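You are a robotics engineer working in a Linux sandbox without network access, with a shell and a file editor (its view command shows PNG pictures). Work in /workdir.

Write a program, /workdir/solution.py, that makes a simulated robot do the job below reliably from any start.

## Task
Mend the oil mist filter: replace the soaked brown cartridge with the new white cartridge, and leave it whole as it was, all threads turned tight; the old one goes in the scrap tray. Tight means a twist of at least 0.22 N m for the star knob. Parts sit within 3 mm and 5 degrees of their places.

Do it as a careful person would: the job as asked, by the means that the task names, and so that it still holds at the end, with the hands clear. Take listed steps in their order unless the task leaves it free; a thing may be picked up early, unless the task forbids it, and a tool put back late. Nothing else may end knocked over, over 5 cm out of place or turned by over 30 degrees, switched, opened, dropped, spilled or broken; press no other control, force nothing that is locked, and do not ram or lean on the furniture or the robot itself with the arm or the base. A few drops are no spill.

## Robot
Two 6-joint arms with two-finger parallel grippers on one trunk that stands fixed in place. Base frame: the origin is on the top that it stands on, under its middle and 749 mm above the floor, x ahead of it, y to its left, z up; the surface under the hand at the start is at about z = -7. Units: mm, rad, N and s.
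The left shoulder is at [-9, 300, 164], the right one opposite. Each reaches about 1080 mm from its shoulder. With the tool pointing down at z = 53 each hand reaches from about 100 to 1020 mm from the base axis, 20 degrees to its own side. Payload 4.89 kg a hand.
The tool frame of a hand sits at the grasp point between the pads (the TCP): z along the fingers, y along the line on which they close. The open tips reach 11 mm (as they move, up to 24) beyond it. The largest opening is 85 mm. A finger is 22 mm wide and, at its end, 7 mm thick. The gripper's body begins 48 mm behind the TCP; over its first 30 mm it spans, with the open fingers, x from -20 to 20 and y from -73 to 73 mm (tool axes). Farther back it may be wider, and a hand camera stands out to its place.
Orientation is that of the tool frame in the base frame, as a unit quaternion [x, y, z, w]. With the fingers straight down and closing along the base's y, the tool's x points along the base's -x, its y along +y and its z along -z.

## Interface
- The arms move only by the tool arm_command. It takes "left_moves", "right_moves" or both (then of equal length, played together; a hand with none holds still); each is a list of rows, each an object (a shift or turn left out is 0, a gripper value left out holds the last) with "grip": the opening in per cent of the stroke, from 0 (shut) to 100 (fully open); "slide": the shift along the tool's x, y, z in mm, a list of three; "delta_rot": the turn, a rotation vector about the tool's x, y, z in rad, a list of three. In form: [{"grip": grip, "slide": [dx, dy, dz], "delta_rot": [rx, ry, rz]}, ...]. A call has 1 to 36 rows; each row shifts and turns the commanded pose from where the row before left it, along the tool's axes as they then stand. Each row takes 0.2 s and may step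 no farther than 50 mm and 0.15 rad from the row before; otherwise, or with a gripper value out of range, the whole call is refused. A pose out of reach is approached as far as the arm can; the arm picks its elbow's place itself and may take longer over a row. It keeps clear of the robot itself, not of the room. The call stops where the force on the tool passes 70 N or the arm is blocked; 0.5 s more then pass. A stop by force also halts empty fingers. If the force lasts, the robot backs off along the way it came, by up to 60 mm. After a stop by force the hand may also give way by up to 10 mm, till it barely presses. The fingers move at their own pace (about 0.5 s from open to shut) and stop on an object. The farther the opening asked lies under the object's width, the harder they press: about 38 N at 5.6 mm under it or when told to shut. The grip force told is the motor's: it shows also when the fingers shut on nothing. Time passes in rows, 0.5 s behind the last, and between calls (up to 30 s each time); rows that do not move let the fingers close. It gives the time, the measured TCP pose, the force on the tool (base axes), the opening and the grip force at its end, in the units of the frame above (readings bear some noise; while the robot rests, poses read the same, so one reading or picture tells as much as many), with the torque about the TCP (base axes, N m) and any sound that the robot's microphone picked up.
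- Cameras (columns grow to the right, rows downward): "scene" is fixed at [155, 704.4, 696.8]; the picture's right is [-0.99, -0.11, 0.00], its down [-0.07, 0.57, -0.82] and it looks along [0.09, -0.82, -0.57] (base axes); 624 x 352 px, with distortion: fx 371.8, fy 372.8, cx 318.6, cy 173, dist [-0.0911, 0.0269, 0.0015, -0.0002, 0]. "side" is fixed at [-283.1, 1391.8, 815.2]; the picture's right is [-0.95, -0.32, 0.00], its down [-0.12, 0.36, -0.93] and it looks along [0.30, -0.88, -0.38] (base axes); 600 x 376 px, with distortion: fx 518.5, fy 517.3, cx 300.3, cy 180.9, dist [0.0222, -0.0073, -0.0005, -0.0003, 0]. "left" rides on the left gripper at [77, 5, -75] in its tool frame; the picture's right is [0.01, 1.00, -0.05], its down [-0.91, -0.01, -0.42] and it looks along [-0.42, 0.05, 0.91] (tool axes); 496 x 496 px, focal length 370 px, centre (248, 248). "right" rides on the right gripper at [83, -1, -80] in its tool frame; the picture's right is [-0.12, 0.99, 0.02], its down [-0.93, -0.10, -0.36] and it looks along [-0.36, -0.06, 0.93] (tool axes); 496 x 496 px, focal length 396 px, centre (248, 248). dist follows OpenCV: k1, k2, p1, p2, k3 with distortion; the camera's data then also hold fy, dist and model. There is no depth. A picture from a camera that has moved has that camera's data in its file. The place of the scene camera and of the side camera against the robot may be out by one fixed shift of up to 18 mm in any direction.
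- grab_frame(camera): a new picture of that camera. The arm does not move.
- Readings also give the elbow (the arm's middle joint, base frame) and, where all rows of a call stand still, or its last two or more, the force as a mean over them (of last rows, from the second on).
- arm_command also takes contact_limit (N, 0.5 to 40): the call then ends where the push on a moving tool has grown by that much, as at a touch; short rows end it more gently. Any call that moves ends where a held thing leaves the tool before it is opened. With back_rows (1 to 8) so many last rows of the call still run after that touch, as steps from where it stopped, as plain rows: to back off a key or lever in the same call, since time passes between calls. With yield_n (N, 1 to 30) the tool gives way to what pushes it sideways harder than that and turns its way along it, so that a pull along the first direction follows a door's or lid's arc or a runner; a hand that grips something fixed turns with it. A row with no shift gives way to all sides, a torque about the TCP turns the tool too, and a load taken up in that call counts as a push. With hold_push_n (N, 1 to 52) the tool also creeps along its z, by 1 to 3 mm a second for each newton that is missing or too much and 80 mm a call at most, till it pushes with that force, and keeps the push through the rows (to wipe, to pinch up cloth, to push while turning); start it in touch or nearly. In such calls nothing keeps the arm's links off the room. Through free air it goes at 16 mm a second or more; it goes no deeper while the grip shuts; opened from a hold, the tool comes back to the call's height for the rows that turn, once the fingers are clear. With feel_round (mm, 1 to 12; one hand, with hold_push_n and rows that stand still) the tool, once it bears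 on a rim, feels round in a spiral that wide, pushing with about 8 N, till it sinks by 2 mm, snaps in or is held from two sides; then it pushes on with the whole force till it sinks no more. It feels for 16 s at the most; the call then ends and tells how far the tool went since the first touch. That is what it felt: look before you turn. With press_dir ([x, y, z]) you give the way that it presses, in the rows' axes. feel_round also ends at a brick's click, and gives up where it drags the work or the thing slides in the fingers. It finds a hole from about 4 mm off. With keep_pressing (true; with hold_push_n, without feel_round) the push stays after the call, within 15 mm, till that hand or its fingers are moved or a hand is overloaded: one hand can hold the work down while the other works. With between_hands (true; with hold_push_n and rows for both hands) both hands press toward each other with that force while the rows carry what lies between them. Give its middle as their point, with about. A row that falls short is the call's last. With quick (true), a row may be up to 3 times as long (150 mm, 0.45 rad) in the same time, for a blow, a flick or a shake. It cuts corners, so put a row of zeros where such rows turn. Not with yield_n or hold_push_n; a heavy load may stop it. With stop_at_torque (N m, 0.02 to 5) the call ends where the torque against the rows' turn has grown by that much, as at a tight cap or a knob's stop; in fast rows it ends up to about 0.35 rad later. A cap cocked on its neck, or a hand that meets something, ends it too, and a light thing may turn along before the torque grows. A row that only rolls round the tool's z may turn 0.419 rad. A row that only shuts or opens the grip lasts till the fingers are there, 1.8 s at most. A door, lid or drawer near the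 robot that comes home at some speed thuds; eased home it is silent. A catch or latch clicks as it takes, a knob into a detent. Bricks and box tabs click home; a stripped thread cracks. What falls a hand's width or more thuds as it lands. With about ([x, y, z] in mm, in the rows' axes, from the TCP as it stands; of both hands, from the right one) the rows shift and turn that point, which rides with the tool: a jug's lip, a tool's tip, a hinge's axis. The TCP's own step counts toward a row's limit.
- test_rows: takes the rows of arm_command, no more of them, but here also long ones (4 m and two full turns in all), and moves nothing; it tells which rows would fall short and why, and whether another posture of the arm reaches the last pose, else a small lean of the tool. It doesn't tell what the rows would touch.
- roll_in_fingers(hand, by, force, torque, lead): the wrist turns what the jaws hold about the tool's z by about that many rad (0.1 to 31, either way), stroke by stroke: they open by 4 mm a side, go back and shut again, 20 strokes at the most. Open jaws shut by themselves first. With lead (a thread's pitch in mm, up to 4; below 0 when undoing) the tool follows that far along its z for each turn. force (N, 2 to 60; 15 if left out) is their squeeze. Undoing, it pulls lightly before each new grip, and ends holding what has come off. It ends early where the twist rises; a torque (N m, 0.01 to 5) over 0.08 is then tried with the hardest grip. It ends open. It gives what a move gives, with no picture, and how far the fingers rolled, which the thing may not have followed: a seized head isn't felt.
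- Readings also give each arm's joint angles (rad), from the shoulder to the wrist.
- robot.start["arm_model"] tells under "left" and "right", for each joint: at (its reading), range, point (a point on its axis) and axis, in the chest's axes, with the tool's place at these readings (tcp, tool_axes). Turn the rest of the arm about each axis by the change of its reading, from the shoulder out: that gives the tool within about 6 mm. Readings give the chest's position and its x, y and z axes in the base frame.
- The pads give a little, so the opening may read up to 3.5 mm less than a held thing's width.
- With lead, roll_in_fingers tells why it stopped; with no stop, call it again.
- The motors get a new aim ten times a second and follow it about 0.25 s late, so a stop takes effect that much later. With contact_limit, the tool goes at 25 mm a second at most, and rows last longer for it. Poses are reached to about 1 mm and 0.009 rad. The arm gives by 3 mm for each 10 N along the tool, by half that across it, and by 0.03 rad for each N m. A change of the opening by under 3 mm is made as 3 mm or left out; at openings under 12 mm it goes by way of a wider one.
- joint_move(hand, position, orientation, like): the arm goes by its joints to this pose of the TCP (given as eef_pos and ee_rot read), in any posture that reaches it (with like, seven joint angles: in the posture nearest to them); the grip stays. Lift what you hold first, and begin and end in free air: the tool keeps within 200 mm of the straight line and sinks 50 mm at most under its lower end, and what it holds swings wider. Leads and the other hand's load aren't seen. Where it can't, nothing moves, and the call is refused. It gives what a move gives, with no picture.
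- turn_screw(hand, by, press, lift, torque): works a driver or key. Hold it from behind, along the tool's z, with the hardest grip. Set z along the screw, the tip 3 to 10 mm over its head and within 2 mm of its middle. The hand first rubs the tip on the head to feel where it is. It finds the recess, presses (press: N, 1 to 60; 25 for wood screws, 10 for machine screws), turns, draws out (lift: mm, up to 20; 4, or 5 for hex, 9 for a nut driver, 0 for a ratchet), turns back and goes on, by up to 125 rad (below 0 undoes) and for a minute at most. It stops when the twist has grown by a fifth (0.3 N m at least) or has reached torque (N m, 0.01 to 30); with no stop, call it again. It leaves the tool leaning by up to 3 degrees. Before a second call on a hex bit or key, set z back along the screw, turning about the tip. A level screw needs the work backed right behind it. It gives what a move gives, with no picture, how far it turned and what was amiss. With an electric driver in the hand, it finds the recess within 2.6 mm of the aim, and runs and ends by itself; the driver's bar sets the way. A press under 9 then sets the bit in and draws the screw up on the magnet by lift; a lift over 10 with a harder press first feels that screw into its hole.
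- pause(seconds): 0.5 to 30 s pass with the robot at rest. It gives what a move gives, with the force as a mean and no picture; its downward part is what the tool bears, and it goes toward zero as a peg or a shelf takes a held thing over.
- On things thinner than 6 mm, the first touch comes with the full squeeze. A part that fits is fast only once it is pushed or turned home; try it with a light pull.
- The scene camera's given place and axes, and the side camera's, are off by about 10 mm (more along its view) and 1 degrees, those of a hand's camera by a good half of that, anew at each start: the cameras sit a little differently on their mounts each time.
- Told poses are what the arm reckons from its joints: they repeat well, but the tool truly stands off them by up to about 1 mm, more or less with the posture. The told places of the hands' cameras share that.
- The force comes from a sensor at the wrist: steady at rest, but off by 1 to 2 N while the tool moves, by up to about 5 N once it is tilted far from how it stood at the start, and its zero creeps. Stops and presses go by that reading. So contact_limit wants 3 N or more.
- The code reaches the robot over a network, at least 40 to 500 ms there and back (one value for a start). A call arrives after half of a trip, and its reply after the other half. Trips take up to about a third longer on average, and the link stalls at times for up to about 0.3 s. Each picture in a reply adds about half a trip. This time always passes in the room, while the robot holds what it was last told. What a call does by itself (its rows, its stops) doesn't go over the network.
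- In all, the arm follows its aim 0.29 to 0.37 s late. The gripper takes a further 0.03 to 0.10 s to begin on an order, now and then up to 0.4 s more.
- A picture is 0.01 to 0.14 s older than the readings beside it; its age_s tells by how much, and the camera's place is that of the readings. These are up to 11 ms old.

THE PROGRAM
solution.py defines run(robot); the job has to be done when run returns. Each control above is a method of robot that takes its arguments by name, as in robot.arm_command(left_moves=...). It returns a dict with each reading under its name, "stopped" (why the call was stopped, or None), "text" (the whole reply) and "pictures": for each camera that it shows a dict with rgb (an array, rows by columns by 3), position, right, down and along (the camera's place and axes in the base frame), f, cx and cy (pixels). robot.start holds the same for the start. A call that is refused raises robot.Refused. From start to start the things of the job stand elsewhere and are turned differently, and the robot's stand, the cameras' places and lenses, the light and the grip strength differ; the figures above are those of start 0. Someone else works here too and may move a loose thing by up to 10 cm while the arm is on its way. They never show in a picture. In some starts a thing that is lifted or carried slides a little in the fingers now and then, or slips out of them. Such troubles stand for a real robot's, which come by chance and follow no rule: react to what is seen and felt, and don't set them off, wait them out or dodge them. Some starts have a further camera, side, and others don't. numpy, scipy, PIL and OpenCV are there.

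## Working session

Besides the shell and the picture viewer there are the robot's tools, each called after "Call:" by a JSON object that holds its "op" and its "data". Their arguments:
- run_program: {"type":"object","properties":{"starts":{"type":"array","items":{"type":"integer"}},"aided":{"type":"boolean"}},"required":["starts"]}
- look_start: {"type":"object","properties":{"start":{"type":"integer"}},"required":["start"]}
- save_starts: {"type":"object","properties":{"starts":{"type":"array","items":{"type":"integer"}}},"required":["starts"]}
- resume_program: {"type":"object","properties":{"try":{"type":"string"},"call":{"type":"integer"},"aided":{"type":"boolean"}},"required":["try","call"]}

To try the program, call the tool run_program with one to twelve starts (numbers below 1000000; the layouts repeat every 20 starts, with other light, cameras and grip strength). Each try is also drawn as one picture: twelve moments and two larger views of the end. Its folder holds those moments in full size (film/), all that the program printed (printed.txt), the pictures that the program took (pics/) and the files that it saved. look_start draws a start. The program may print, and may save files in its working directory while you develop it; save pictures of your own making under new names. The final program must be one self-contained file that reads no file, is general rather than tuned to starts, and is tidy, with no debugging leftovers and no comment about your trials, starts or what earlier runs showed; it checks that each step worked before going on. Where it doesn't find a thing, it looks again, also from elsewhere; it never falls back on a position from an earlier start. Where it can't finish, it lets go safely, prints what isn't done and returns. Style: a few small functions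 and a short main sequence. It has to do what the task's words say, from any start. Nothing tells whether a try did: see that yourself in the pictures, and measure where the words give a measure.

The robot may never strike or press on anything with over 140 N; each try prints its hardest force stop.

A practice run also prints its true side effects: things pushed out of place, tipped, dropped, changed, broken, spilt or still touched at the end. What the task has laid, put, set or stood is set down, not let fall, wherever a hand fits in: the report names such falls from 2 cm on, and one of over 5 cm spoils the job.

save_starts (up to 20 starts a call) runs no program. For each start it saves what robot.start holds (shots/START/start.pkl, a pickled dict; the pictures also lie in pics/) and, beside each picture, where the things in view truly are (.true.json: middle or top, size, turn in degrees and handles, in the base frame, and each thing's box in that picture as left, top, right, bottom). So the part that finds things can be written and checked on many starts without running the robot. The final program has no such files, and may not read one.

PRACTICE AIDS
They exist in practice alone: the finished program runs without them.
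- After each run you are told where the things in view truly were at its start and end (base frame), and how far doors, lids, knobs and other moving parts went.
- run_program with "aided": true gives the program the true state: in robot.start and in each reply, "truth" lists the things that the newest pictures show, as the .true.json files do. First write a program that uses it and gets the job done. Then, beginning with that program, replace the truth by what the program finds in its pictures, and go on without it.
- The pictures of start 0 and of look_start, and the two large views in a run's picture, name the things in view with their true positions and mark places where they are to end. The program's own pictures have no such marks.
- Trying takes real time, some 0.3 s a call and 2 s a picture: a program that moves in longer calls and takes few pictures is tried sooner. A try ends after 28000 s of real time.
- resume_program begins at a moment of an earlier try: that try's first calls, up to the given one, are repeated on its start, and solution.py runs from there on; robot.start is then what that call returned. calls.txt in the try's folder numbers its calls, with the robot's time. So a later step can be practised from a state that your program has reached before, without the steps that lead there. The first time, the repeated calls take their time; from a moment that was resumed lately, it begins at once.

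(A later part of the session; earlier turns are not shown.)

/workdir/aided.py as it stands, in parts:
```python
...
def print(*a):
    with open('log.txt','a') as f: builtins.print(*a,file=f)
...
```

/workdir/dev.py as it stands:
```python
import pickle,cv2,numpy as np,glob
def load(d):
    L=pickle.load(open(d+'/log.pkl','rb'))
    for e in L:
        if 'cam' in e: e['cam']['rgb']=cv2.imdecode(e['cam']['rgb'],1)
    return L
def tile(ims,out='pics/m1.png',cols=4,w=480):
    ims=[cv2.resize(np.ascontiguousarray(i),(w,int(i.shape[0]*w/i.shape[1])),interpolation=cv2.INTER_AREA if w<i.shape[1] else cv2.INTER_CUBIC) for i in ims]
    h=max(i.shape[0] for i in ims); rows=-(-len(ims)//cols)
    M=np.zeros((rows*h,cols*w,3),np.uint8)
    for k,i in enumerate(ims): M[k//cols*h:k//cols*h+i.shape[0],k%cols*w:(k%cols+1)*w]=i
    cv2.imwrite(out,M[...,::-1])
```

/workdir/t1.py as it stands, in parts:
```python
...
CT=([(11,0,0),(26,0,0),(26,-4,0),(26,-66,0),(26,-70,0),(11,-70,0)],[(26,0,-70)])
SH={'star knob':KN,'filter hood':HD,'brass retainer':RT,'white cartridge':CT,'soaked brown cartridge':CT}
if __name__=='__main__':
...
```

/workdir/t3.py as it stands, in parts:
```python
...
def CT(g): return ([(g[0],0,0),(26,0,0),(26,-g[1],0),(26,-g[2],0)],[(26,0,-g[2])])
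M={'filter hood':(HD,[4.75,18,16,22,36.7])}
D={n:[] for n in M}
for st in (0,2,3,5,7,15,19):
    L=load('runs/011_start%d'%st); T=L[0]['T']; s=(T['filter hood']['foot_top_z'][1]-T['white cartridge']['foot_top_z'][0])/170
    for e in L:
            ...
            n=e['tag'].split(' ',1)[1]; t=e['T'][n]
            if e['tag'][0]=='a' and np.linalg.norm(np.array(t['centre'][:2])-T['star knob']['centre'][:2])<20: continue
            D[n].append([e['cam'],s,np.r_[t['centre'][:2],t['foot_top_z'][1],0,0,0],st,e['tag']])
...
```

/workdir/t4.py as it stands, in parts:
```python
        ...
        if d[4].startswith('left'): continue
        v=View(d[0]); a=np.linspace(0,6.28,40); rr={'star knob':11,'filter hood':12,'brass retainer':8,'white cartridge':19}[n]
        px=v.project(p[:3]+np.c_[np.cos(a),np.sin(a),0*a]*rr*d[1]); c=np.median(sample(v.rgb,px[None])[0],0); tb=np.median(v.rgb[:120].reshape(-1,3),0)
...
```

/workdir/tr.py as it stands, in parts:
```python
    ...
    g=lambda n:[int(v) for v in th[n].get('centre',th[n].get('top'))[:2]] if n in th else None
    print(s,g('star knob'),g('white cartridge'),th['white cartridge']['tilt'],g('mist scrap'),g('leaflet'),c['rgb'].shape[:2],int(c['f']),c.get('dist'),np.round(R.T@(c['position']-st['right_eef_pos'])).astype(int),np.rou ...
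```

View /workdir/pics/m1.png

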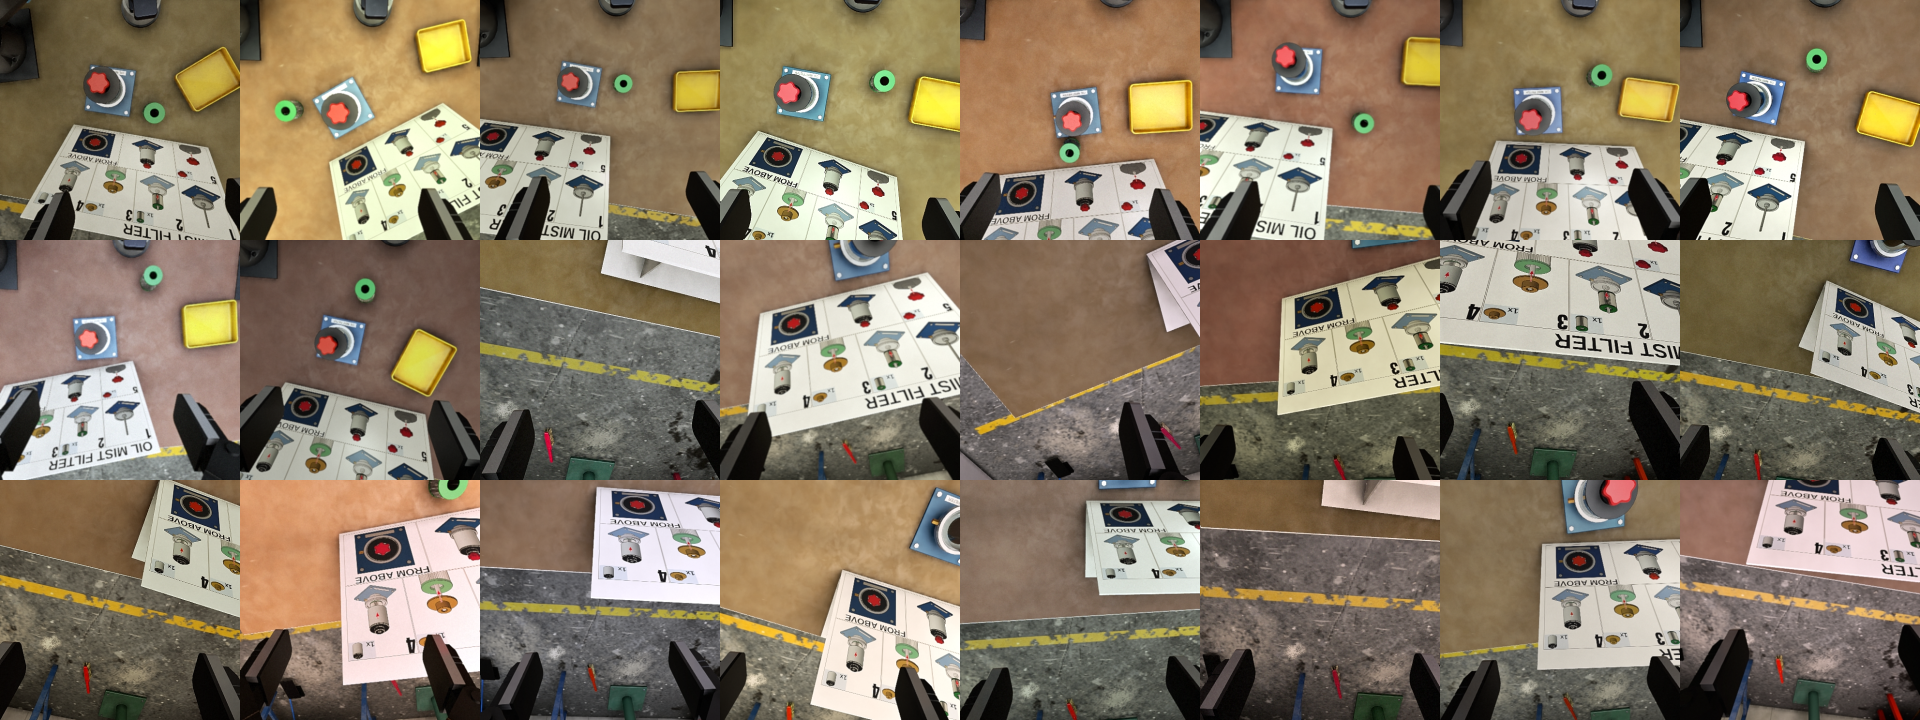

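```bash
cd /workdir && cat > vis.py <<'EOF'
from dataclasses import dataclass

import cv2
import numpy as np
from scipy.optimize import least_squares
from scipy.spatial.transform import Rotation as Rot

RNG = np.random.default_rng(0)
UP = np.array([0.0, 0.0, 1.0])


@dataclass(frozen=True)
class Part:
    """A round part at nominal size, in mm; depths count down from the middle of its top face."""
    name: str
    colour: tuple   # hue and its tolerance, least and most saturation, least and most brightness
    rims: tuple     # sharp edges: radius, depth, relative height of six lobes
    solids: tuple   # cylinders: radius, upper depth, lower depth
    paint: tuple    # circles inside the coloured material: radius, depth

KNOB = Part("star knob", (1, 9, 105, 255, 30, 255),
            ((15.8, 0, .1), (18.2, 2.2, .1), (18.2, 13.3, .1), (11, 24, 0)),
            ((16.4, 0, 15), (11, 15, 24)), ((14, 3), (14, 12)))
HOOD = Part("hood", (0, 90, 0, 90, 0, 150),
            ((4.75, 0, 0), (17.9, 0, 0), (38, 16, 0), (38, 21.8, 0), (37, 114, 0)),
            ((17.9, 0, 16), (38, 16, 21.8), (37, 21.8, 114)), ((14, 4), (33, 19)))
RETAINER = Part("retainer", (27, 12, 35, 255, 90, 255),
                ((4.8, 0, 0), (10.9, 0, 0), (10.9, 14, 0), (24, 14, 0), (24, 18, 0), (4.8, 18, 0)),
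                ((10.9, 0, 14), (24, 14, 18)), ((8, 1), (21, 16)))
CARTRIDGE = (((11, 0, 0), (26, 0, 0), (26, 4, 0), (26, 70, 0), (11, 70, 0)), ((26, 0, 70),), ((17, 1), (23, 2)))
OLD = Part("old cartridge", (68, 22, 50, 255, 15, 255), *CARTRIDGE)
NEW = Part("new cartridge", (68, 22, 60, 255, 40, 255), *CARTRIDGE)


def edge_fields(rgb):
    """Edge direction (as a doubled angle) and presence at each pixel, from coarse to fine."""
    img = cv2.GaussianBlur(np.sqrt(rgb.astype(np.float32) + 10), (0, 0), 0.9)
    gx, gy = (cv2.Sobel(img, -1, *d, scale=1 / 8) for d in ((1, 0), (0, 1)))
    xx, yy, xy = (gx * gx).sum(2), (gy * gy).sum(2), (gx * gy).sum(2)
    peak = cv2.dilate(xx + yy, np.ones((5, 5))) + 0.03
    field = np.dstack([yy - xx, -2 * xy]) / peak[..., None]
    return [cv2.GaussianBlur(field, (0, 0), b) * np.float32(np.hypot(1, b)) for b in (5, 2.2, 0.8)]


class View:
    def __init__(self, picture, fix=np.zeros(6)):
        self.rgb = picture["rgb"]
        self.f, self.centre = picture["f"], np.array([picture["cx"], picture["cy"]])
        axes = np.array([picture["right"], picture["down"], picture["along"]]).T
        self.position = picture["position"] + axes @ fix[:3]
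        self.axes = axes @ Rot.from_rotvec(fix[3:]).as_matrix()
        self.edges = edge_fields(self.rgb)
        self.hsv = cv2.cvtColor(cv2.blur(self.rgb, (3, 3)), cv2.COLOR_RGB2HSV).astype(int)

    def coloured(self, colour):
        hue, tolerance, s0, s1, v0, v1 = colour
        h, s, v = self.hsv.transpose(2, 0, 1)
        return (abs((h - hue + 90) % 180 - 90) <= tolerance) & (s0 <= s) & (s <= s1) & (v0 <= v) & (v <= v1)

    def project(self, points):
        q = (points - self.position) @ self.axes
        return (q[..., :2] / np.maximum(q[..., 2:], 1) * self.f + self.centre).astype(np.float32)

    def on_level(self, pixels, z):
        rays = np.c_[(pixels - self.centre) / self.f, np.ones(len(pixels))] @ self.axes.T
        return self.position + rays * ((z - self.position[2]) / rays[:, 2])[:, None]


def sample(image, pixels):
    return cv2.remap(image, pixels, None, cv2.INTER_LINEAR)


def polar(radius, angle, depth):
    return np.stack(np.broadcast_arrays(radius * np.cos(angle), radius * np.sin(angle), -depth), -1)


def outline(part, eyes):
    """Points on the part's rims and on its sides as each eye sees them, and the edge's direction there."""
    points, ways = [], []
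    for radius, depth, lobes in part.rims:
        a = np.linspace(0, 2 * np.pi, int(18 + radius + 200 * lobes), endpoint=False) + np.zeros((len(eyes), 1))
        here, ahead = (polar(radius * (1 + lobes * np.cos(6 * b)), b, depth) for b in (a, a + 0.01))
        points.append(here)
        ways.append((ahead - here) * 100 / radius)
    for radius, upper, lower in part.solids[-1:] if part is KNOB else part.solids:
        half = np.arccos(np.minimum(1, radius / np.hypot(eyes[:, :1], eyes[:, 1:2])))
        for side in (-half, half):
            points.append(polar(radius, np.arctan2(eyes[:, 1:2], eyes[:, :1]) + side, np.arange(upper + 2, lower, 4)))
            ways.append(np.zeros_like(points[-1]) + UP)
    return np.hstack(points), np.hstack(ways)


def unhidden(part, points, eyes):
    """Which points none of the part's own cylinders hides from the eyes."""
    d = eyes[:, None] - points
    nearest = -(d * points)[..., :2].sum(-1) / (d[..., :2] ** 2).sum(-1)
    visible = np.ones(nearest.shape, bool)
    for radius, upper, lower in part.solids:
        a, b = ((-depth - points[..., 2]) / d[..., 2] for depth in (upper + 0.2, lower - 0.2))
        enter, leave = np.maximum(np.minimum(a, b), 0), np.maximum(a, b)
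        q = points + d * np.clip(nearest, enter, leave)[..., None]
        visible &= (leave < 0) | (np.hypot(q[..., 0], q[..., 1]) > radius - 0.2)
    return visible


def turn_of(poses):
    """A pose is the middle of the top face, the tilt as a rotation vector (x, y) and the spin."""
    return (Rot.from_rotvec(poses[..., 3:] * [1, 1, 0]) * Rot.from_rotvec(poses[..., 3:] * UP)).as_matrix()


class Matcher:
    def __init__(self, part, scale, views):
        self.part, self.scale, self.views = part, scale, views
        self.masks = [v.coloured(part.colour).astype(np.float32) for v in views]
        self.paint = np.vstack([polar(r, np.arange(12) * np.pi / 6, depth) for r, depth in part.paint])

    def score(self, poses, level, draw=None):
        back = turn_of(poses).transpose(0, 2, 1)
        edges = weights = colour = 0
        for view, mask in zip(self.views, self.masks):
            eyes = (back @ (view.position - poses[:, :3])[..., None])[..., 0] / self.scale
            points, ways = outline(self.part, eyes)
            here, ahead, inside = (view.project(poses[:, None, :3] + self.scale * p @ back) for p in (points, points + ways, self.paint))
            u, v = (ahead - here).transpose(2, 0, 1)
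            field = sample(view.edges[level], here)
            agree = (field[..., 0] * (u * u - v * v) + field[..., 1] * 2 * u * v) / (u * u + v * v + 1e-9)
            weight = unhidden(self.part, points, eyes) * np.hypot(u, v)
            edges += (np.minimum(agree, 1) * weight).sum(1)
            weights += weight.sum(1)
            colour += sample(mask, inside).mean(1) / len(self.views)
            if draw is not None: draw.append((here[0][weight[0]>0],agree[0][weight[0]>0]))
        return (edges / (weights + 1e-9) + 0.1) * (0.2 + 0.8 * colour)

    def fit(self, poses, spread, rounds=(6, 8, 14), brood=120, keep=14):
        for level, count in enumerate(rounds):
            for i in range(count):
                scores = self.score(poses, level)
                best = poses[np.argsort(-scores)[:keep]]
                a, b, c = best[RNG.integers(len(best), size=(3, brood))]
                noise = RNG.normal(size=a.shape) * spread * 0.3 ** (level + i / count)
                poses = np.r_[best, a + (b - c) * RNG.random((brood, 1)) + noise * RNG.random((brood, 1))]
        return best[0], scores.max()

    def seeds(self, height, tilt, count=1200):
        spots = np.vstack([v.on_level(np.argwhere(m)[:, ::-1], height) for v, m in zip(self.views, self.masks)] + [np.zeros(3)])
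        heading, spin = RNG.random((2, count)) * 2 * np.pi
        return np.c_[RNG.choice(spots, count), tilt * np.cos(heading), tilt * np.sin(heading), spin]

    def near(self, pose, spread):
        return self.fit(pose + RNG.normal(size=(600, 6)) * spread * RNG.random((600, 1)), spread, (0, 8, 14))


def solve_camera(sightings):
    """Camera correction, knob place and size of the parts that best explain where the knob was seen."""
    def misfit(x):
        fix, top, scale = x[:6], x[6:9], x[9]
        out = [fix[:3] / 5, fix[3:] / 0.01, [(scale - 1) / 0.05, (top[2] - 195 * scale + 5) / 8]]
        for view, pose in sightings:
            seen = (pose[:3] - view.position) @ view.axes * scale
            error = Rot.from_rotvec(-fix[3:]).apply((top - view.position) @ view.axes - fix[:3]) - seen
            along = seen * (error @ seen) / (seen @ seen)
            out.append((error - 0.85 * along) / 0.15)
        return np.concatenate(out)
    return least_squares(misfit, np.r_[np.zeros(6), sightings[0][1][:3], 1], x_scale="jac", loss="soft_l1")


def overlay(m, pose, pad=14):
    d=[]; m.score(pose[None], 2, d); out=[]
    for v,(px,ag) in zip(m.views,d):
        c=(px.min(0)+px.max(0))/2; h=int((px.max(0)-px.min(0)).max()/2+pad); z=600/(2*h)
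        M=np.array([[z,0,-z*(c[0]-h)],[0,z,-z*(c[1]-h)]])
        im=cv2.warpAffine(v.rgb,M,(600,600),flags=cv2.INTER_CUBIC)
        im=(255*(im/255.)**0.7).astype(np.uint8)
        for p,a in zip(px,ag): cv2.circle(im,tuple(np.round(M@np.r_[p,1]).astype(int).tolist()),3,(0,255,255) if a>0.4 else (255,0,255),-1)
        out.append(im)
    return out
PN={'star knob':KNOB,'filter hood':HOOD,'brass retainer':RETAINER,'white cartridge':NEW,'soaked brown cartridge':OLD}
EOF
cat > t6.py <<'EOF'
from vis import *; from dev import *; import time
np.set_printoptions(suppress=True,precision=2,linewidth=200)
cal={}
for st in (0,2,3,4,5,7,11,12,13,15,19):
    L=load('runs/011_start%d'%st); T=L[0]['T']; s=(T['filter hood']['foot_top_z'][1]-T['white cartridge']['foot_top_z'][0])/170
    S=[]; sc=[]; t0=time.time()
    for e in L[:9]:
        v=View(e['cam']); m=Matcher(KNOB,1,[v]); P=m.seeds(190,0); P[:,:3]=v.position+(P[:,:3]-v.position)*(1+RNG.normal(size=(len(P),1))*0.1)
        p,q=m.fit(P,np.array([4,4,8,0,0,.4])); sc.append(q)
        if e['tag']=='calib': S.append((v,p))
    r=solve_camera(S); x=r.x; tk=np.r_[T['star knob']['centre'][:2],T['star knob']['foot_top_z'][1]]
    print(st,np.array(sc),'fix',x[:3],np.degrees(x[3:6]),'err',x[6:9]-tk,'s',round(x[9]/s,3),'cost',round(r.cost,1),'touch',round(L[9]['p'][2]-tk[2],1),round(time.time()-t0,1))
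    fix=x[:6].copy(); fix[:3]+=(L[9]['p'][2]-23.7-x[8])*S[0][0].axes[2]; cal[st]=(fix,x[9],s)
pickle.dump(cal,open('/tmp/cal.pkl','wb'))
EOF
python t6.py
```

```text
0 [0.81 0.9  0.65 0.81 0.72 0.75 0.82 0.85 0.76] fix [-1.42  2.01  0.26] [-0.25 -0.09 -0.  ] err [ 0.3  -0.01  6.4 ] s 1.029 cost 2.3 touch 23.8 2.3
2 [0.75 0.98 0.61 0.81 0.69 0.78 0.82 0.83 0.77] fix [-1.65 -3.99 -3.93] [-0.49 -0.01  0.03] err [-0.19 -0.16  2.74] s 1.023 cost 7.1 touch 23.5 2.2
3 [0.77 0.83 0.37 0.79 0.7  0.72 0.78 0.83 0.76] fix [ 6.31  0.66 -0.6 ] [0.12 0.36 0.05] err [0.31 0.07 1.13] s 1.031 cost 4.1 touch 23.2 2.2
4 [0.78 0.9  0.67 0.78 0.72 0.72 0.8  0.81 0.69] fix [-6.03 -1.33 -3.27] [-0.35 -0.13  0.02] err [ 0.79 -0.05  6.43] s 1.044 cost 2.9 touch 23.7 2.2
5 [0.75 0.74 0.27 0.75 0.68 0.66 0.74 0.78 0.71] fix [-2.24  2.3   2.05] [0.47 0.29 0.16] err [-0.28 -0.01  6.51] s 1.032 cost 3.3 touch 23.5 2.2
7 [0.4  0.87 0.67 0.75 0.67 0.77 0.77 0.81 0.77] fix [ 1.82 -3.51 -9.99] [-0.3   0.14  0.05] err [ 0.32 -0.27 -6.7 ] s 1.029 cost 4.9 touch 23.5 2.2
11 [0.83 0.86 0.23 0.85 0.7  0.78 0.84 0.87 0.76] fix [-1.53  3.   -0.5 ] [-0.89  0.97  0.27] err [0.76 0.7  2.5 ] s 1.048 cost 5.1 touch 24.3 2.1
12 [0.78 0.92 0.15 0.79 0.74 0.71 0.77 0.84 0.77] fix [-6.3  -3.94 -6.05] [-0.22  0.35  0.2 ] err [-0.23  0.17 -1.49] s 1.035 cost 6.0 touch 24.2 2.1
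13 [0.82 0.83 0.06 0.8  0.7  0.76 0.79 0.82 0.77] fix [-1.    1.03  0.44] [-0.48  0.14  0.08] err [ 0.15 -0.04  5.66] s 1.029 cost 2.6 touch 24.3 2.1
15 [0.79 0.95 0.4  0.88 0.71 0.77 0.86 0.87 0.8 ] fix [-1.87  1.83 -2.2 ] [-1.38 -0.06  0.01] err [-0.41 -0.64 -6.44] s 1.043 cost 8.3 touch 23.2 2.1
19 [0.85 0.91 0.26 0.82 0.75 0.73 0.81 0.85 0.76] fix [0.47 3.43 0.01] [-0.49  0.36  0.17] err [-0.05 -0.52  1.74] s 1.04 cost 8.8 touch 23.4 2.2
```

```bash
cd /workdir && cat > t7.py <<'EOF'
from vis import *; from dev import *; import time,collections
np.set_printoptions(suppress=True,precision=2,linewidth=200)
cal=pickle.load(open('/tmp/cal.pkl','rb')); A=collections.defaultdict(list); bad=[]
for st,(fix,sv,s) in cal.items():
    L=load('runs/011_start%d'%st); prev={}
    for e in L[10:]:
        k=e['tag'].split(' ',1)
        if k[0] not in('above','held','left','grip','mounted'): continue
        t=e['T'][k[1]]; m=Matcher(PN[k[1]],s,[View(e['cam'],fix)]); p0=np.r_[t['centre'][:2],t['foot_top_z'][1],0,0,0]
        p,q=m.near(p0,np.array([4,4,6,.05,.05,1])); A[e['tag']].append(np.r_[(p-p0)[:3],np.degrees(p[3:5]),q])
        if k[0]=='grip' and k[1] in prev: A['  grip-above '+k[1]].append(np.r_[e['R'].T@(p-prev[k[1]])[:3],0,0,0])
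        if k[0]=='held': A['  held-grip '+k[1]].append(np.r_[e['R'].T@(p[:3]-e['p'])-inh,0,0,0])
        if k[0]=='above': prev[k[1]]=p
        inh=e['R'].T@(p[:3]-e['p'])
        if np.abs(p-p0)[:3].max()>3 or q<0.35: print(st,e['tag'],p-p0,round(q,2),t['tilt']); bad+=overlay(m,p)
for k,v in sorted(A.items()): v=np.array(v); print('%-36s'%k,np.median(v,0),v.std(0)[:5],v[:,5].min().round(2))
if bad: tile(bad[:12],cols=4,w=400)
EOF
python t7.py
```

```text
0 grip brass retainer [-0.82  0.37 -0.18  0.   -0.01 -0.26] 0.27 0
0 mounted brass retainer [ 2.4   0.19 -3.4   0.    0.    0.33] 0.62 0
2 above brass retainer [ 1.51  0.68 -3.51 -0.01 -0.   -0.09] 0.66 0
2 left brass retainer [ 1.67 -0.29 -3.56  0.    0.01  0.04] 0.74 0
2 left soaked brown cartridge [ 0.02  0.67 -3.26  0.   -0.    0.01] 0.86 0
2 mounted white cartridge [ 1.41 -0.21 -3.36 -0.   -0.01  0.25] 0.81 0
2 above brass retainer [ 1.42  0.64 -3.52 -0.    0.01 -0.33] 0.78 0
2 mounted brass retainer [ 1.57 -0.14 -3.25  0.    0.   -0.04] 0.66 0
4 grip star knob [-0.46  3.04  3.48  0.01  0.   -0.21] 0.64 0
4 left star knob [-2.25 -0.07  4.99 -0.01 -0.05  0.  ] 0.79 0
4 grip brass retainer [-1.78 -1.82  3.43 -0.04 -0.03  0.26] 0.28 0
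5 left star knob [-2.77 -0.41  3.24 -0.   -0.01  0.02] 0.77 0
5 grip brass retainer [-0.17 -0.26 -0.64  0.02 -0.   -0.02] 0.28 0
5 grip brass retainer [ 0.38 -0.52  0.16 -0.01  0.01 -0.22] 0.32 0
5 grip brass retainer [-0.03 -0.56  0.13 -0.02 -0.01 -0.22] 0.3 0
5 above star knob [-2.43 -1.47  3.65  0.    0.    0.02] 0.76 0
7 grip brass retainer [ 0.36 -0.14 -0.25 -0.01  0.   -0.09] 0.33 0
7 left brass retainer [ 1.07 -0.27 -3.2   0.01  0.01 -0.24] 0.78 0
7 above soaked brown cartridge [ 1.21 -0.03 -1.74  0.01 -0.    0.49] 0.27 0
11 grip star knob [-1.26  3.54  4.68  0.   -0.   -0.06] 0.7 0
11 held star knob [-2.34  0.15  4.4  -0.    0.   -0.01] 0.68 1
11 left star knob [-2.11  0.59  6.17  0.03 -0.01  1.05] 0.84 0
11 above filter hood [-0.2  -0.11  3.26 -0.    0.01  0.46] 0.65 0
11 grip brass retainer [-0.73 -0.88  2.71 -0.01 -0.01 -1.56] 0.31 0
11 grip brass retainer [ 0.04 -0.35  3.16 -0.01 -0.   -0.02] 0.5 0
12 grip star knob [-0.98  2.21  3.27  0.01 -0.01 -0.3 ] 0.7 0
12 left star knob [-1.78 -0.3   3.89  0.02 -0.02  0.05] 0.84 0
12 grip brass retainer [ 0.64  0.39  0.6  -0.01  0.02  0.1 ] 0.33 0
13 left star knob [-1.7  -0.37  4.09 -0.   -0.02 -0.9 ] 0.82 0
15 left star knob [-3.34 -0.14  4.54 -0.01 -0.04  0.02] 0.89 0
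15 grip brass retainer [-1.64 -0.83  1.48  0.01  0.01 -0.09] 0.32 0
15 above star knob [-2.7  -1.    4.04  0.   -0.03  0.02] 0.87 0
15 grip star knob [-3.53 -0.22  3.39 -0.   -0.    0.02] 0.68 0
15 held star knob [ 2.01 -1.89  3.02  0.02  0.02 -0.36] 0.68 0
19 left star knob [-2.36 -0.72  3.8  -0.01 -0.02 -0.01] 0.9 0
19 grip brass retainer [-2.31 -1.28  3.06  0.02  0.04 -0.37] 0.31 0
19 above star knob [-2.16 -1.95  4.03 -0.   -0.02 -0.01] 0.88 0
  grip-above brass retainer          [ 0.84  0.29 -1.67  0.    0.    0.  ] [1.01 0.46 1.09 0.   0.  ] 0.0
  grip-above filter hood             [0.03 0.03 0.2  0.   0.   0.  ] [0.25 0.42 0.47 0.   0.  ] 0.0
  grip-above soaked brown cartridge  [ 0.45  0.34 -0.24  0.    0.    0.  ] [0.29 0.29 0.48 0.   0.  ] 0.0
  grip-above star knob               [0.49 0.76 0.99 0.   0.   0.  ] [0.25 0.36 0.39 0.   0.  ] 0.0
  grip-above white cartridge         [ 0.27  0.28 -0.23  0.    0.    0.  ] [0.57 0.5  0.48 0.   0.  ] 0.0
  held-grip brass retainer           [-0.66 -0.02  0.88  0.    0.    0.  ] [1.13 0.32 2.37 0.   0.  ] 0.0
  held-grip filter hood              [-0.03  0.18  0.01  0.    0.    0.  ] [0.33 0.43 1.68 0.   0.  ] 0.0
  held-grip soaked brown cartridge   [ 0.01 -0.02 -0.02  0.    0.    0.  ] [0.4  0.31 0.48 0.   0.  ] 0.0
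  held-grip star knob                [-0.7   0.07  0.55  0.    0.    0.  ] [0.37 0.23 0.74 0.   0.  ] 0.0
  held-grip white cartridge          [-0.1   0.1   0.34  0.    0.    0.  ] [0.48 0.2  0.46 0.   0.  ] 0.0
above brass retainer                 [ 1.05  0.27 -1.72 -0.11  0.1   0.75] [0.46 0.55 1.33 0.39 0.35] 0.6
above filter hood                    [ 0.16 -0.14  0.23 -0.35  0.63  0.65] [0.68 0.68 1.3  0.57 0.72] 0.59
above soaked brown cartridge         [ 0.15  0.01 -0.51  0.33 -0.45  0.66] [0.61 0.37 1.09 0.21 0.21] 0.27
above star knob                      [-1.76 -1.02  2.91  0.11 -1.32  0.83] [0.68 0.4  0.85 0.29 0.57] 0.76
above white cartridge                [ 0.23 -0.11 -0.51  0.05  0.02  0.85] [0.46 0.41 1.31 0.18 0.21] 0.8
grip brass retainer                  [ 0.05 -0.26  0.1  -0.38  0.14  0.36] [1.01 0.74 1.68 0.85 0.9 ] 0.27
grip filter hood                     [ 0.26 -0.5   0.02 -0.3   0.68  0.55] [0.72 0.58 1.05 0.74 0.51] 0.46
grip soaked brown cartridge          [-0.13 -0.25 -0.46  0.27 -0.53  0.59] [0.68 0.41 0.97 0.16 0.16] 0.49
grip star knob                       [-0.87  1.8   2.12  0.31  0.13  0.7 ] [1.27 1.42 0.93 0.52 0.32] 0.57
grip white cartridge                 [ 0.08 -0.39 -0.24  0.19 -0.38  0.71] [0.93 0.6  1.4  0.3  0.53] 0.57
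held brass retainer                  [ 0.44 -0.17 -0.51  0.28  0.56  0.52] [0.68 0.36 1.05 0.62 0.62] 0.42
held filter hood                     [ 0.35 -0.28 -0.38 -0.1   0.56  0.61] [0.84 0.53 0.99 0.62 0.53] 0.52
held soaked brown cartridge          [ 0.37 -0.67 -0.65  0.89  0.    0.62] [0.35 1.01 1.34 0.44 0.24] 0.52
held star knob                       [-0.88 -0.5   1.43  0.03  0.08  0.66] [1.78 0.56 1.05 0.59 0.77] 0.58
held white cartridge                 [ 0.2   0.04 -0.63 -0.16 -0.55  0.73] [0.62 0.33 1.05 0.33 0.56] 0.57
left brass retainer                  [ 0.86 -0.2  -1.65 -0.12  0.21  0.78] [0.6  0.47 1.58 0.15 0.39] 0.74
left filter hood                     [ 0.19 -0.04 -0.01  0.11  0.45  0.72] [0.59 0.32 1.24 0.38 0.7 ] 0.7
left soaked brown cartridge          [ 0.38 -0.04 -0.58  0.44  0.03  0.85] [0.38 0.55 1.24 0.17 0.08] 0.79
left star knob                       [-2.11 -0.3   3.8  -0.08 -1.19  0.82] [0.66 0.36 1.27 0.67 0.61] 0.77
mounted brass retainer               [ 1.47  0.05 -2.36 -0.08 -0.22  0.64] [0.54 0.26 0.58 0.34 0.33] 0.59
mounted filter hood                  [ 0.48  0.13 -0.1  -0.17  0.9   0.62] [0.56 0.5  0.83 0.27 0.55] 0.56
mounted white cartridge              [ 0.5  -0.01 -1.26 -0.04 -0.35  0.74] [0.42 0.48 1.18 0.12 0.19] 0.65
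```

```bash
cd /workdir && cat > t8.py <<'EOF'
from vis import *; from dev import *; import time,collections,json
np.set_printoptions(suppress=True,precision=3,linewidth=200)
cal=pickle.load(open('/tmp/cal.pkl','rb'))
for st,(fix,sv,s) in cal.items():
    L=load('runs/011_start%d'%st); A=collections.defaultdict(list); T=L[0]['T']; W={}
    for e in L[10:]:
        k=e['tag'].split(' ',1)
        if k[0]=='held': W[k[1]]=e['w']
        if k[0] not in('above','held','left'): continue
        t=e['T'][k[1]]; v=View(e['cam'],fix); m=Matcher(PN[k[1]],s,[v]); p0=np.r_[t['centre'][:2],t['foot_top_z'][1],0,0,0]
        p,q=m.near(p0,np.array([4,4,6,.05,.05,1])); A[k[1][-4:]+str(k[0]=='held')[0]].append(s*(v.position[2]-p0[2])/(v.position[2]-p[2]))
    print(st,'s170 %.3f hoodH %.3f hoodD %.3f cal %.3f'%(s,T['filter hood']['size'][2]/114,T['filter hood']['size'][0]/76,sv),{k:round(float(np.median(v)),3) for k,v in A.items()},list(W.values()))
EOF
python t8.py
```

```text
0 s170 1.047 hoodH 1.044 hoodD 1.053 cal 1.077 {'knobT': 1.072, 'knobF': 1.071, 'hoodF': 1.045, 'hoodT': 1.041, 'inerF': 1.025, 'inerT': 1.031, 'idgeF': 1.041, 'idgeT': 1.037} [41.8, 36.7, 22.3, 54.0, 54.0]
2 s170 1.082 hoodH 1.079 hoodD 1.079 cal 1.107 {'knobT': 1.088, 'knobF': 1.097, 'hoodF': 1.065, 'hoodT': 1.065, 'inerF': 1.054, 'inerT': 1.058, 'idgeF': 1.062, 'idgeT': 1.062} [43.2, 38.8, 23.6, 56.0, 56.0]
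3 s170 1.041 hoodH 1.044 hoodD 1.039 cal 1.073 {'knobT': 1.05, 'knobF': 1.059, 'hoodF': 1.038, 'hoodT': 1.028, 'inerF': 1.022, 'inerT': 1.027, 'idgeF': 1.03, 'idgeT': 1.013} [41.7, 36.7, 22.4, 54.0, 53.2]
4 s170 0.941 hoodH 0.947 hoodD 0.947 cal 0.982 {'knobT': 0.972, 'knobF': 0.981, 'hoodF': 0.953, 'hoodT': 0.953, 'inerF': 0.94, 'inerT': 0.943, 'idgeF': 0.94, 'idgeT': 0.952} [37.6, 33.2, 20.4, 47.9, 48.8]
5 s170 0.959 hoodH 0.965 hoodD 0.961 cal 0.990 {'knobT': 0.986, 'knobF': 0.985, 'hoodF': 0.96, 'hoodT': 0.965, 'inerF': 0.947, 'inerT': 0.955, 'idgeF': 0.962, 'idgeT': 0.951} [38.0, 34.4, 20.7, 49.2, 50.0]
7 s170 0.935 hoodH 0.930 hoodD 0.934 cal 0.963 {'knobT': 0.943, 'knobF': 0.951, 'hoodF': 0.924, 'hoodT': 0.925, 'inerF': 0.918, 'inerT': 0.924, 'idgeF': 0.928, 'idgeT': 0.924} [37.2, 32.5, 19.9, 47.6, 47.9]
11 s170 0.935 hoodH 0.939 hoodD 0.934 cal 0.980 {'knobT': 0.988, 'knobF': 0.981, 'hoodF': 0.956, 'hoodT': 0.963, 'inerF': 0.95, 'inerT': 0.959, 'idgeF': 0.949, 'idgeT': 0.959} [37.2, 33.5, 20.4, 48.4, 48.4]
12 s170 1.065 hoodH 1.070 hoodD 1.066 cal 1.102 {'knobT': 1.083, 'knobF': 1.1, 'hoodF': 1.068, 'hoodT': 1.063, 'inerF': 1.053, 'inerT': 1.064, 'idgeF': 1.066, 'idgeT': 1.058} [42.4, 37.9, 22.8, 55.2, 54.8]
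13 s170 0.947 hoodH 0.947 hoodD 0.947 cal 0.975 {'knobT': 0.976, 'knobF': 0.981, 'hoodF': 0.956} [37.5]
15 s170 0.959 hoodH 0.956 hoodD 0.961 cal 1.000 {'knobT': 0.994, 'knobF': 0.99, 'hoodF': 0.964, 'hoodT': 0.957, 'inerF': 0.95, 'inerT': 0.955, 'idgeF': 0.952, 'idgeT': 0.957} [38.1, 33.7, 20.7, 49.6, 49.6]
19 s170 0.965 hoodH 0.965 hoodD 0.974 cal 1.003 {'knobT': 0.981, 'knobF': 0.993, 'hoodF': 0.967, 'hoodT': 0.96, 'inerF': 0.955, 'inerT': 0.959, 'idgeF': 0.963, 'idgeT': 0.957} [38.5, 34.8, 21.3, 49.7, 49.7]
```

```bash
cd /workdir && cat > t9.py <<'EOF'
from vis import *; from dev import *
from scipy import ndimage
np.set_printoptions(suppress=True,precision=1,linewidth=200)
CELL=5
GRID=np.dstack(np.mgrid[-100:700:CELL,-560:480:CELL]).astype(np.float32)
def from_above(view,image,z):
    return sample(image.astype(np.float32),view.project(np.dstack([GRID,np.full(GRID.shape[:2],z)])))
def table_pixels(view,z):
    log=np.log(cv2.blur(view.rgb,(3,3))+8.0)
    near=from_above(view,log,z)[(abs(GRID-[240,0])<[140,320]).all(2)]
    d=log-np.median(near[near[:,0]>0],0)
    tint=d-d.mean(2,keepdims=True)
    return (np.linalg.norm(tint,axis=2)<0.11)&(abs(d.mean(2))<0.7),d.mean(2)
def thickest(mask):
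    mask=ndimage.binary_opening(ndimage.binary_fill_holes(mask),iterations=3)
    labels=ndimage.label(mask)[0]
    return mask&(labels==labels.flat[ndimage.distance_transform_edt(mask).argmax()])
cal=pickle.load(open('/tmp/cal.pkl','rb')); ims=[]
for st,(fix,sv,s) in cal.items():
    L=load('runs/011_start%d'%st); T=L[2]['T']; z=T['white cartridge']['foot_top_z'][0]; f=np.array(T['star knob']['centre'][:2])
    V=[View(e['cam'],fix) for e in L[:3]]; tb=[table_pixels(v,z) for v in V]
    free=sum(from_above(v,t[0],z)>0.9 for v,t in zip(V,tb))>0
    free=ndimage.binary_opening(free,iterations=2)
    white=(sum(from_above(v,~t[0]&(t[1]>0.05)&v.coloured((0,90,0,75,0,255)),z)>0.5 for v,t in zip(V,tb))>0)&~free&(np.linalg.norm(GRID-f,axis=2)>85)
    yellow=(sum(from_above(v,~t[0]&v.coloured((27,10,100,255,70,255)),z+10)>0.5 for v,t in zip(V,tb))>0)&~free
    lf=thickest(white); tr=thickest(yellow)
    hull=cv2.convexHull(GRID[lf])[:,0]; hull=cv2.approxPolyDP(hull,12,True)[:,0]; e=np.roll(hull,-1,0)-hull
    i=np.argmax(-e[:,1]-abs(e[:,0])*.8); a,b=hull[i],hull[i]+e[i]
    r=cv2.minAreaRect(GRID[tr])
    l=T.get('leaflet'); th=np.radians(l['yaw']); u=np.array([np.cos(th),np.sin(th)]); n=np.array([-u[1],u[0]]); c=np.array(l['centre'][:2])-n*l['size'][1]/2
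    print(st,'tray err',np.array(r[0])-T['mist scrap']['top'][:2],np.array(r[1]),'leaf',np.array([(a-c)@n,(b-c)@n,(a-c)@u+l['size'][0]/2,(b-c)@u-l['size'][0]/2]),'filter gap',round((c-f)@n))
    im=np.zeros(free.shape+(3,),np.uint8); im[free]=(120,80,40); im[white]=(150,150,150); im[lf]=255; im[yellow]=(150,150,0); im[tr]=(255,255,0)
    g=lambda p:(int((p[1]+560)/5),int((p[0]+100)/5)); cv2.line(im,g(a),g(b),(255,0,0)); ims.append(im)
tile(ims,cols=4,w=416)
EOF
python t9.py; python -c "
import pickle;S=pickle.load(open('/workdir/shots/0/start.pkl','rb'));print(str(S['arm_model']['right'])[:700]); print([k for k in S])"
```

```text
0 tray err [-0.3  4.1] [130.6 164.1] leaf [ -0.9   4.3  18.5 -20.8] filter gap 117
2 tray err [-4.3  4.1] [133.4 154. ] leaf [2.7 6.  0.9 0.2] filter gap 127
3 tray err [-2.5  3. ] [150. 135.] leaf [ 4.2 14.8  8.7  4.1] filter gap 118
4 tray err [2. 6.] [150. 130.] leaf [ 0.4  3.2 27.  -6.6] filter gap 149
5 tray err [0.1 5.1] [174.9 132.1] leaf [ 12.8   4.2  -2.2 -10.8] filter gap 131
7 tray err [1.7 2.9] [135.7 161.2] leaf [  3.4   1.6  19.7 -21.1] filter gap 146
11 tray err [0.2 6.6] [172.4 127. ] leaf [ 4.4  3.5 15.8 -5.1] filter gap 146
12 tray err [-1.7  6.7] [173.5 125.1] leaf [  3.5   1.6   9.8 -17.2] filter gap 97
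13 tray err [1.1 5.1] [168.6 124.9] leaf [ 2.6  5.1 17.9 -5.6] filter gap 96
15 tray err [0.9 6.2] [135.1 171.8] leaf [  5.9  -0.9  14.5 -21.7] filter gap 89
19 tray err [ 5.7 -0.2] [136.2 173.8] leaf [  6.8   1.7  17.6 -28.8] filter gap 165
{'at': [-0.08447, -0.22061, 0.0, 1.59017, 1.37078, 1.57184, -0.08447], 'range': [[-2.96706, 2.96706], [-1.65806, 1.95477], [0.0, 0.0], [0.03491, 2.86234], [-1.15192, 4.76475], [-2.96706, 2.96706], [-3.05433, 3.05433]], 'point': [[60.0, -420.0, 0.0], [71.6, -282.5, 0.0], [71.6, -282.5, 0.0], [-32.0, -405.2, 414.7], [350.7, -437.6, 493.1], [361.4, -311.1, 493.1], [461.1, -319.6, 393.2]], 'axis': [[0.0, 0.0, 1.0], [0.0844, 0.9964, 0.0], [0.0, 0.0, 0.0], [0.0844, 0.9964, 0.0], [-0.0844, -0.9964, 0.0], [-0.9964, 0.0844, -0.0012], [0.0012, -0.0011, -1.0]], 'slides': [False, False, False, False, False, False, False], 'tcp': [461.3, -319.8, 251.2], 'tool_axes': [[-1.0, 0.0, -0.0012], [0.0, 1.0, -0.0
['stopped', 'text', 't', 'left_eef_pos', 'left_ee_rot', 'left_ft_force', 'left_wrist_torque', 'left_width', 'left_grip_force', 'left_joint angles', 'left_elbow', 'right_eef_pos', 'right_ee_rot', 'right_ft_force', 'right_wrist_torque', 'right_width', 'right_grip_force', 'right_joint angles', 'right_elbow', 'chest position', 'chest axes', 'pictures', 'arm_model']
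```

View /workdir/pics/m1.png

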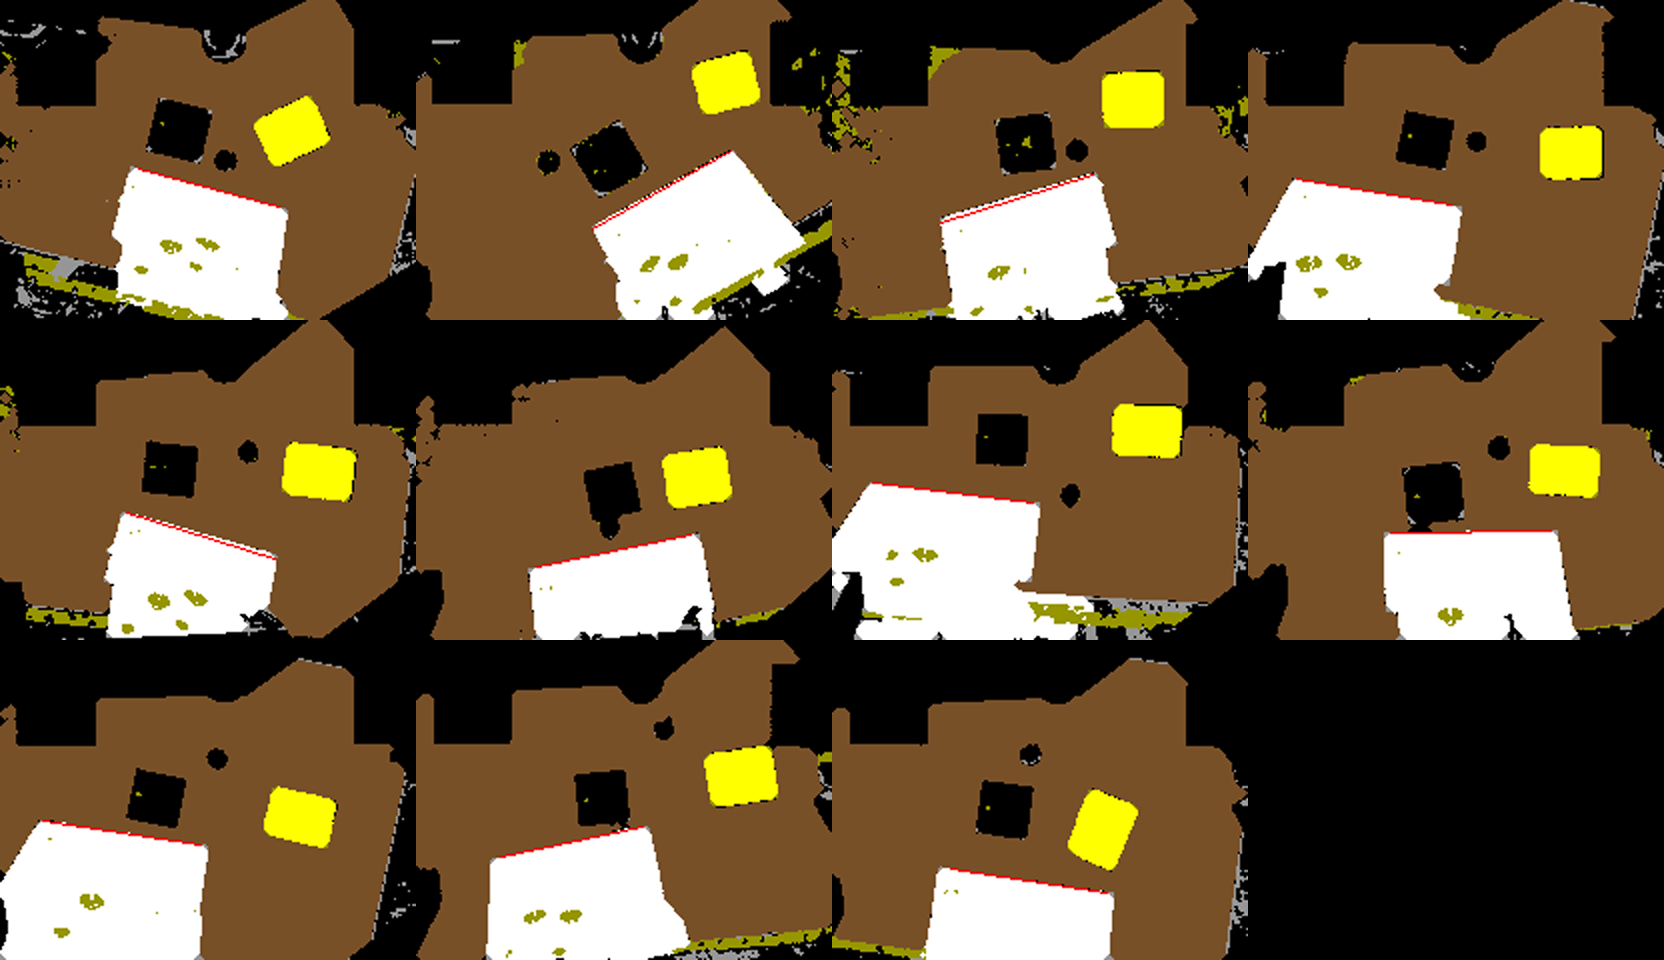

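```bash
cd /workdir && python -c "
from dev import *; from vis import *
np.set_printoptions(suppress=True,precision=1,linewidth=200)
cal=pickle.load(open('/tmp/cal.pkl','rb'))
for st in (3,19):
  L=load('runs/011_start%d'%st)
  for e in L[::3]:
    if 'R' in e: print(e['tag'][:12],e['p']-e['cp'],Rot.from_matrix(e['R']@e['cR'].T).as_rotvec()*1000,end=' | ')
  print()
for st,(fix,sv,s) in cal.items():
  o=[]
  for e in load('runs/011_start%d'%st):
    if e['tag'].startswith('held'):
      n=e['tag'][5:]; t=e['T'][n]; p,q=Matcher(PN[n],sv if 'knob' in n else sv/1.038,[View(e['cam'],fix)]).near(np.r_[t['centre'][:2],t['foot_top_z'][1],0,0,0],np.array([4,4,6,.05,.05,1])); o.append((e['R'].T@(p[:3]-e['p']))[1])
  print(st,np.round(o,2).tolist())
"; grep -h "screw\|knob on" runs/011_start3/log.txt | cut -c1-230 | tail -4
```

```text
survey [-0.6  0.2  0.1] [ 0.  -4.9  0. ] | calib [ 0.2 -0.6 -0.1] [1.4 1.5 1.4] | calib [-0.5 -0.5  0.9] [0. 2. 0.] | left star kn [-0.3 -0.3  0.1] [ 0.  2. -2.] | held filter  [-0.2 -0.7 -1.2] [ 0.  2. -2.] | grip brass r [-0.5 -0.3  0.3] [ 1.4  2.4 -2.8] | above soaked [-0.5 -0.9 -0.1] [-1.5  5.8  1.1] | left soaked  [-1.  -0.3 -0.2] [0.  0.  2.3] | held white c [-0.5 -0.9  0.3] [-2.  6. -2.] | grip brass r [-0.6 -0.1  0.3] [-0.5  1.9  1.1] | above filter [-1.  -0.7  0. ] [-2.4  1.4 -2.8] | mounted filt [-0.8 -0.2  0.5] [ 2.  2. -4.] | held star kn [ 0.  -0.9  0.3] [ 2.3  1.6 -0.2] | 
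survey [ 0.1 -0.2 -0.1] [-5.6 -2.9  2.9] | calib [-0.1 -1.   0.3] [2.7 2.9 1.4] | calib [-0.6 -0.7  0.4] [0. 2. 2.] | left star kn [-1.1 -0.7  0.1] [2. 6. 0.] | held filter  [-0.9 -0.6  0. ] [ 2.  6. -2.] | grip brass r [-0.7 -0.4 -0.3] [1.4 2.4 3. ] | above soaked [-1.1 -0.8  0.5] [ 3.9  1.  -0.8] | left soaked  [-1.4 -0.3 -0.2] [ 4.3  1.  -3.4] | held white c [-0.2 -1.   0.3] [2. 4. 0.] | grip brass r [-1.1 -0.5 -0.8] [-1.9 -0.5  1.1] | above filter [-0.6 -0.7  0.4] [3.4 2.9 1.1] | mounted filt [-0.8 -0.5  0. ] [-2.  0.  0.] | held star kn [-1.1 -1.  -0.8] [-2.   0.3 -2.2] | 
0 [0.2, 0.62, 0.16, -0.22, 0.15, 0.27, -0.19, 0.34]
2 [-0.22, -0.5, -0.39, -0.43, -0.47, -0.03, -0.34, -0.06]
3 [0.16, 0.01, 0.03, 0.05, 0.09, -0.22, -0.08, -0.09]
4 [0.22, 0.59, 0.16, -0.31, 0.2, 0.72]
5 [0.27, 0.07, 0.78, 0.33, 0.15, 0.08, -0.28, 0.36]
7 [0.17, 0.37, 0.31, -0.09, 0.17, -0.05, 0.13, -0.05]
11 [0.07, -0.13, -0.29, -0.25, 0.13, -0.07]
12 [-0.21, -0.01, -0.04, -0.42, -0.09, -0.26, -0.13, -0.11]
13 [0.08]
15 [0.12, -0.14, 0.08, -0.39, 0.34, -0.11, 0.21, 0.12]
19 [-0.25, -0.56, -0.35, -0.25, -0.37, -0.31, -0.15, -0.34]
screw t 365.3 p [256.6 -77.8 206.7] d [0.6 0.2 0.1] yaw -2.44 w 41.7 gf 37.6 F [0.1 8.5 1.2] T [-0.03, -0.61, 0.04] [] ('| TRUE', [256.0, -78.0, 189.0], [-0.6, -0.2, -17.7], -45.0, 0)
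screw t 380.1 p [256.9 -77.5 206. ] d [0.9 0.5 0.4] yaw -2.44 w 41.7 gf 37.2 F [0.2 8.9 0.7] T [0.05, -0.45, 0.03] [] ('| TRUE', [256.0, -78.0, 188.0], [-0.9, -0.5, -18.0], 15.0, 0)
screw t 396.6 p [256.7 -77.4 205.5] d [0.7 0.6 0.6] yaw -2.44 w 41.7 gf 37.5 F [0.3 8.4 1.1] T [0.13, -0.37, 0.03] [] ('| TRUE', [256.0, -78.0, 187.0], [-0.7, -0.6, -18.5], 76.0, 0)
screw t 406.5 p [256.7 -78.6 205.7] d [0. 0. 0.] yaw 2.19 w 41.7 gf 37.6 F [-0.1  0.   0.7] T [0.53, -0.54, -0.3] ['stopped in row 6 (right hand): the torque grew by the amount asked; th'] ('| TRUE', [256.0, -78.0, 187.0], [-0.7, 
```

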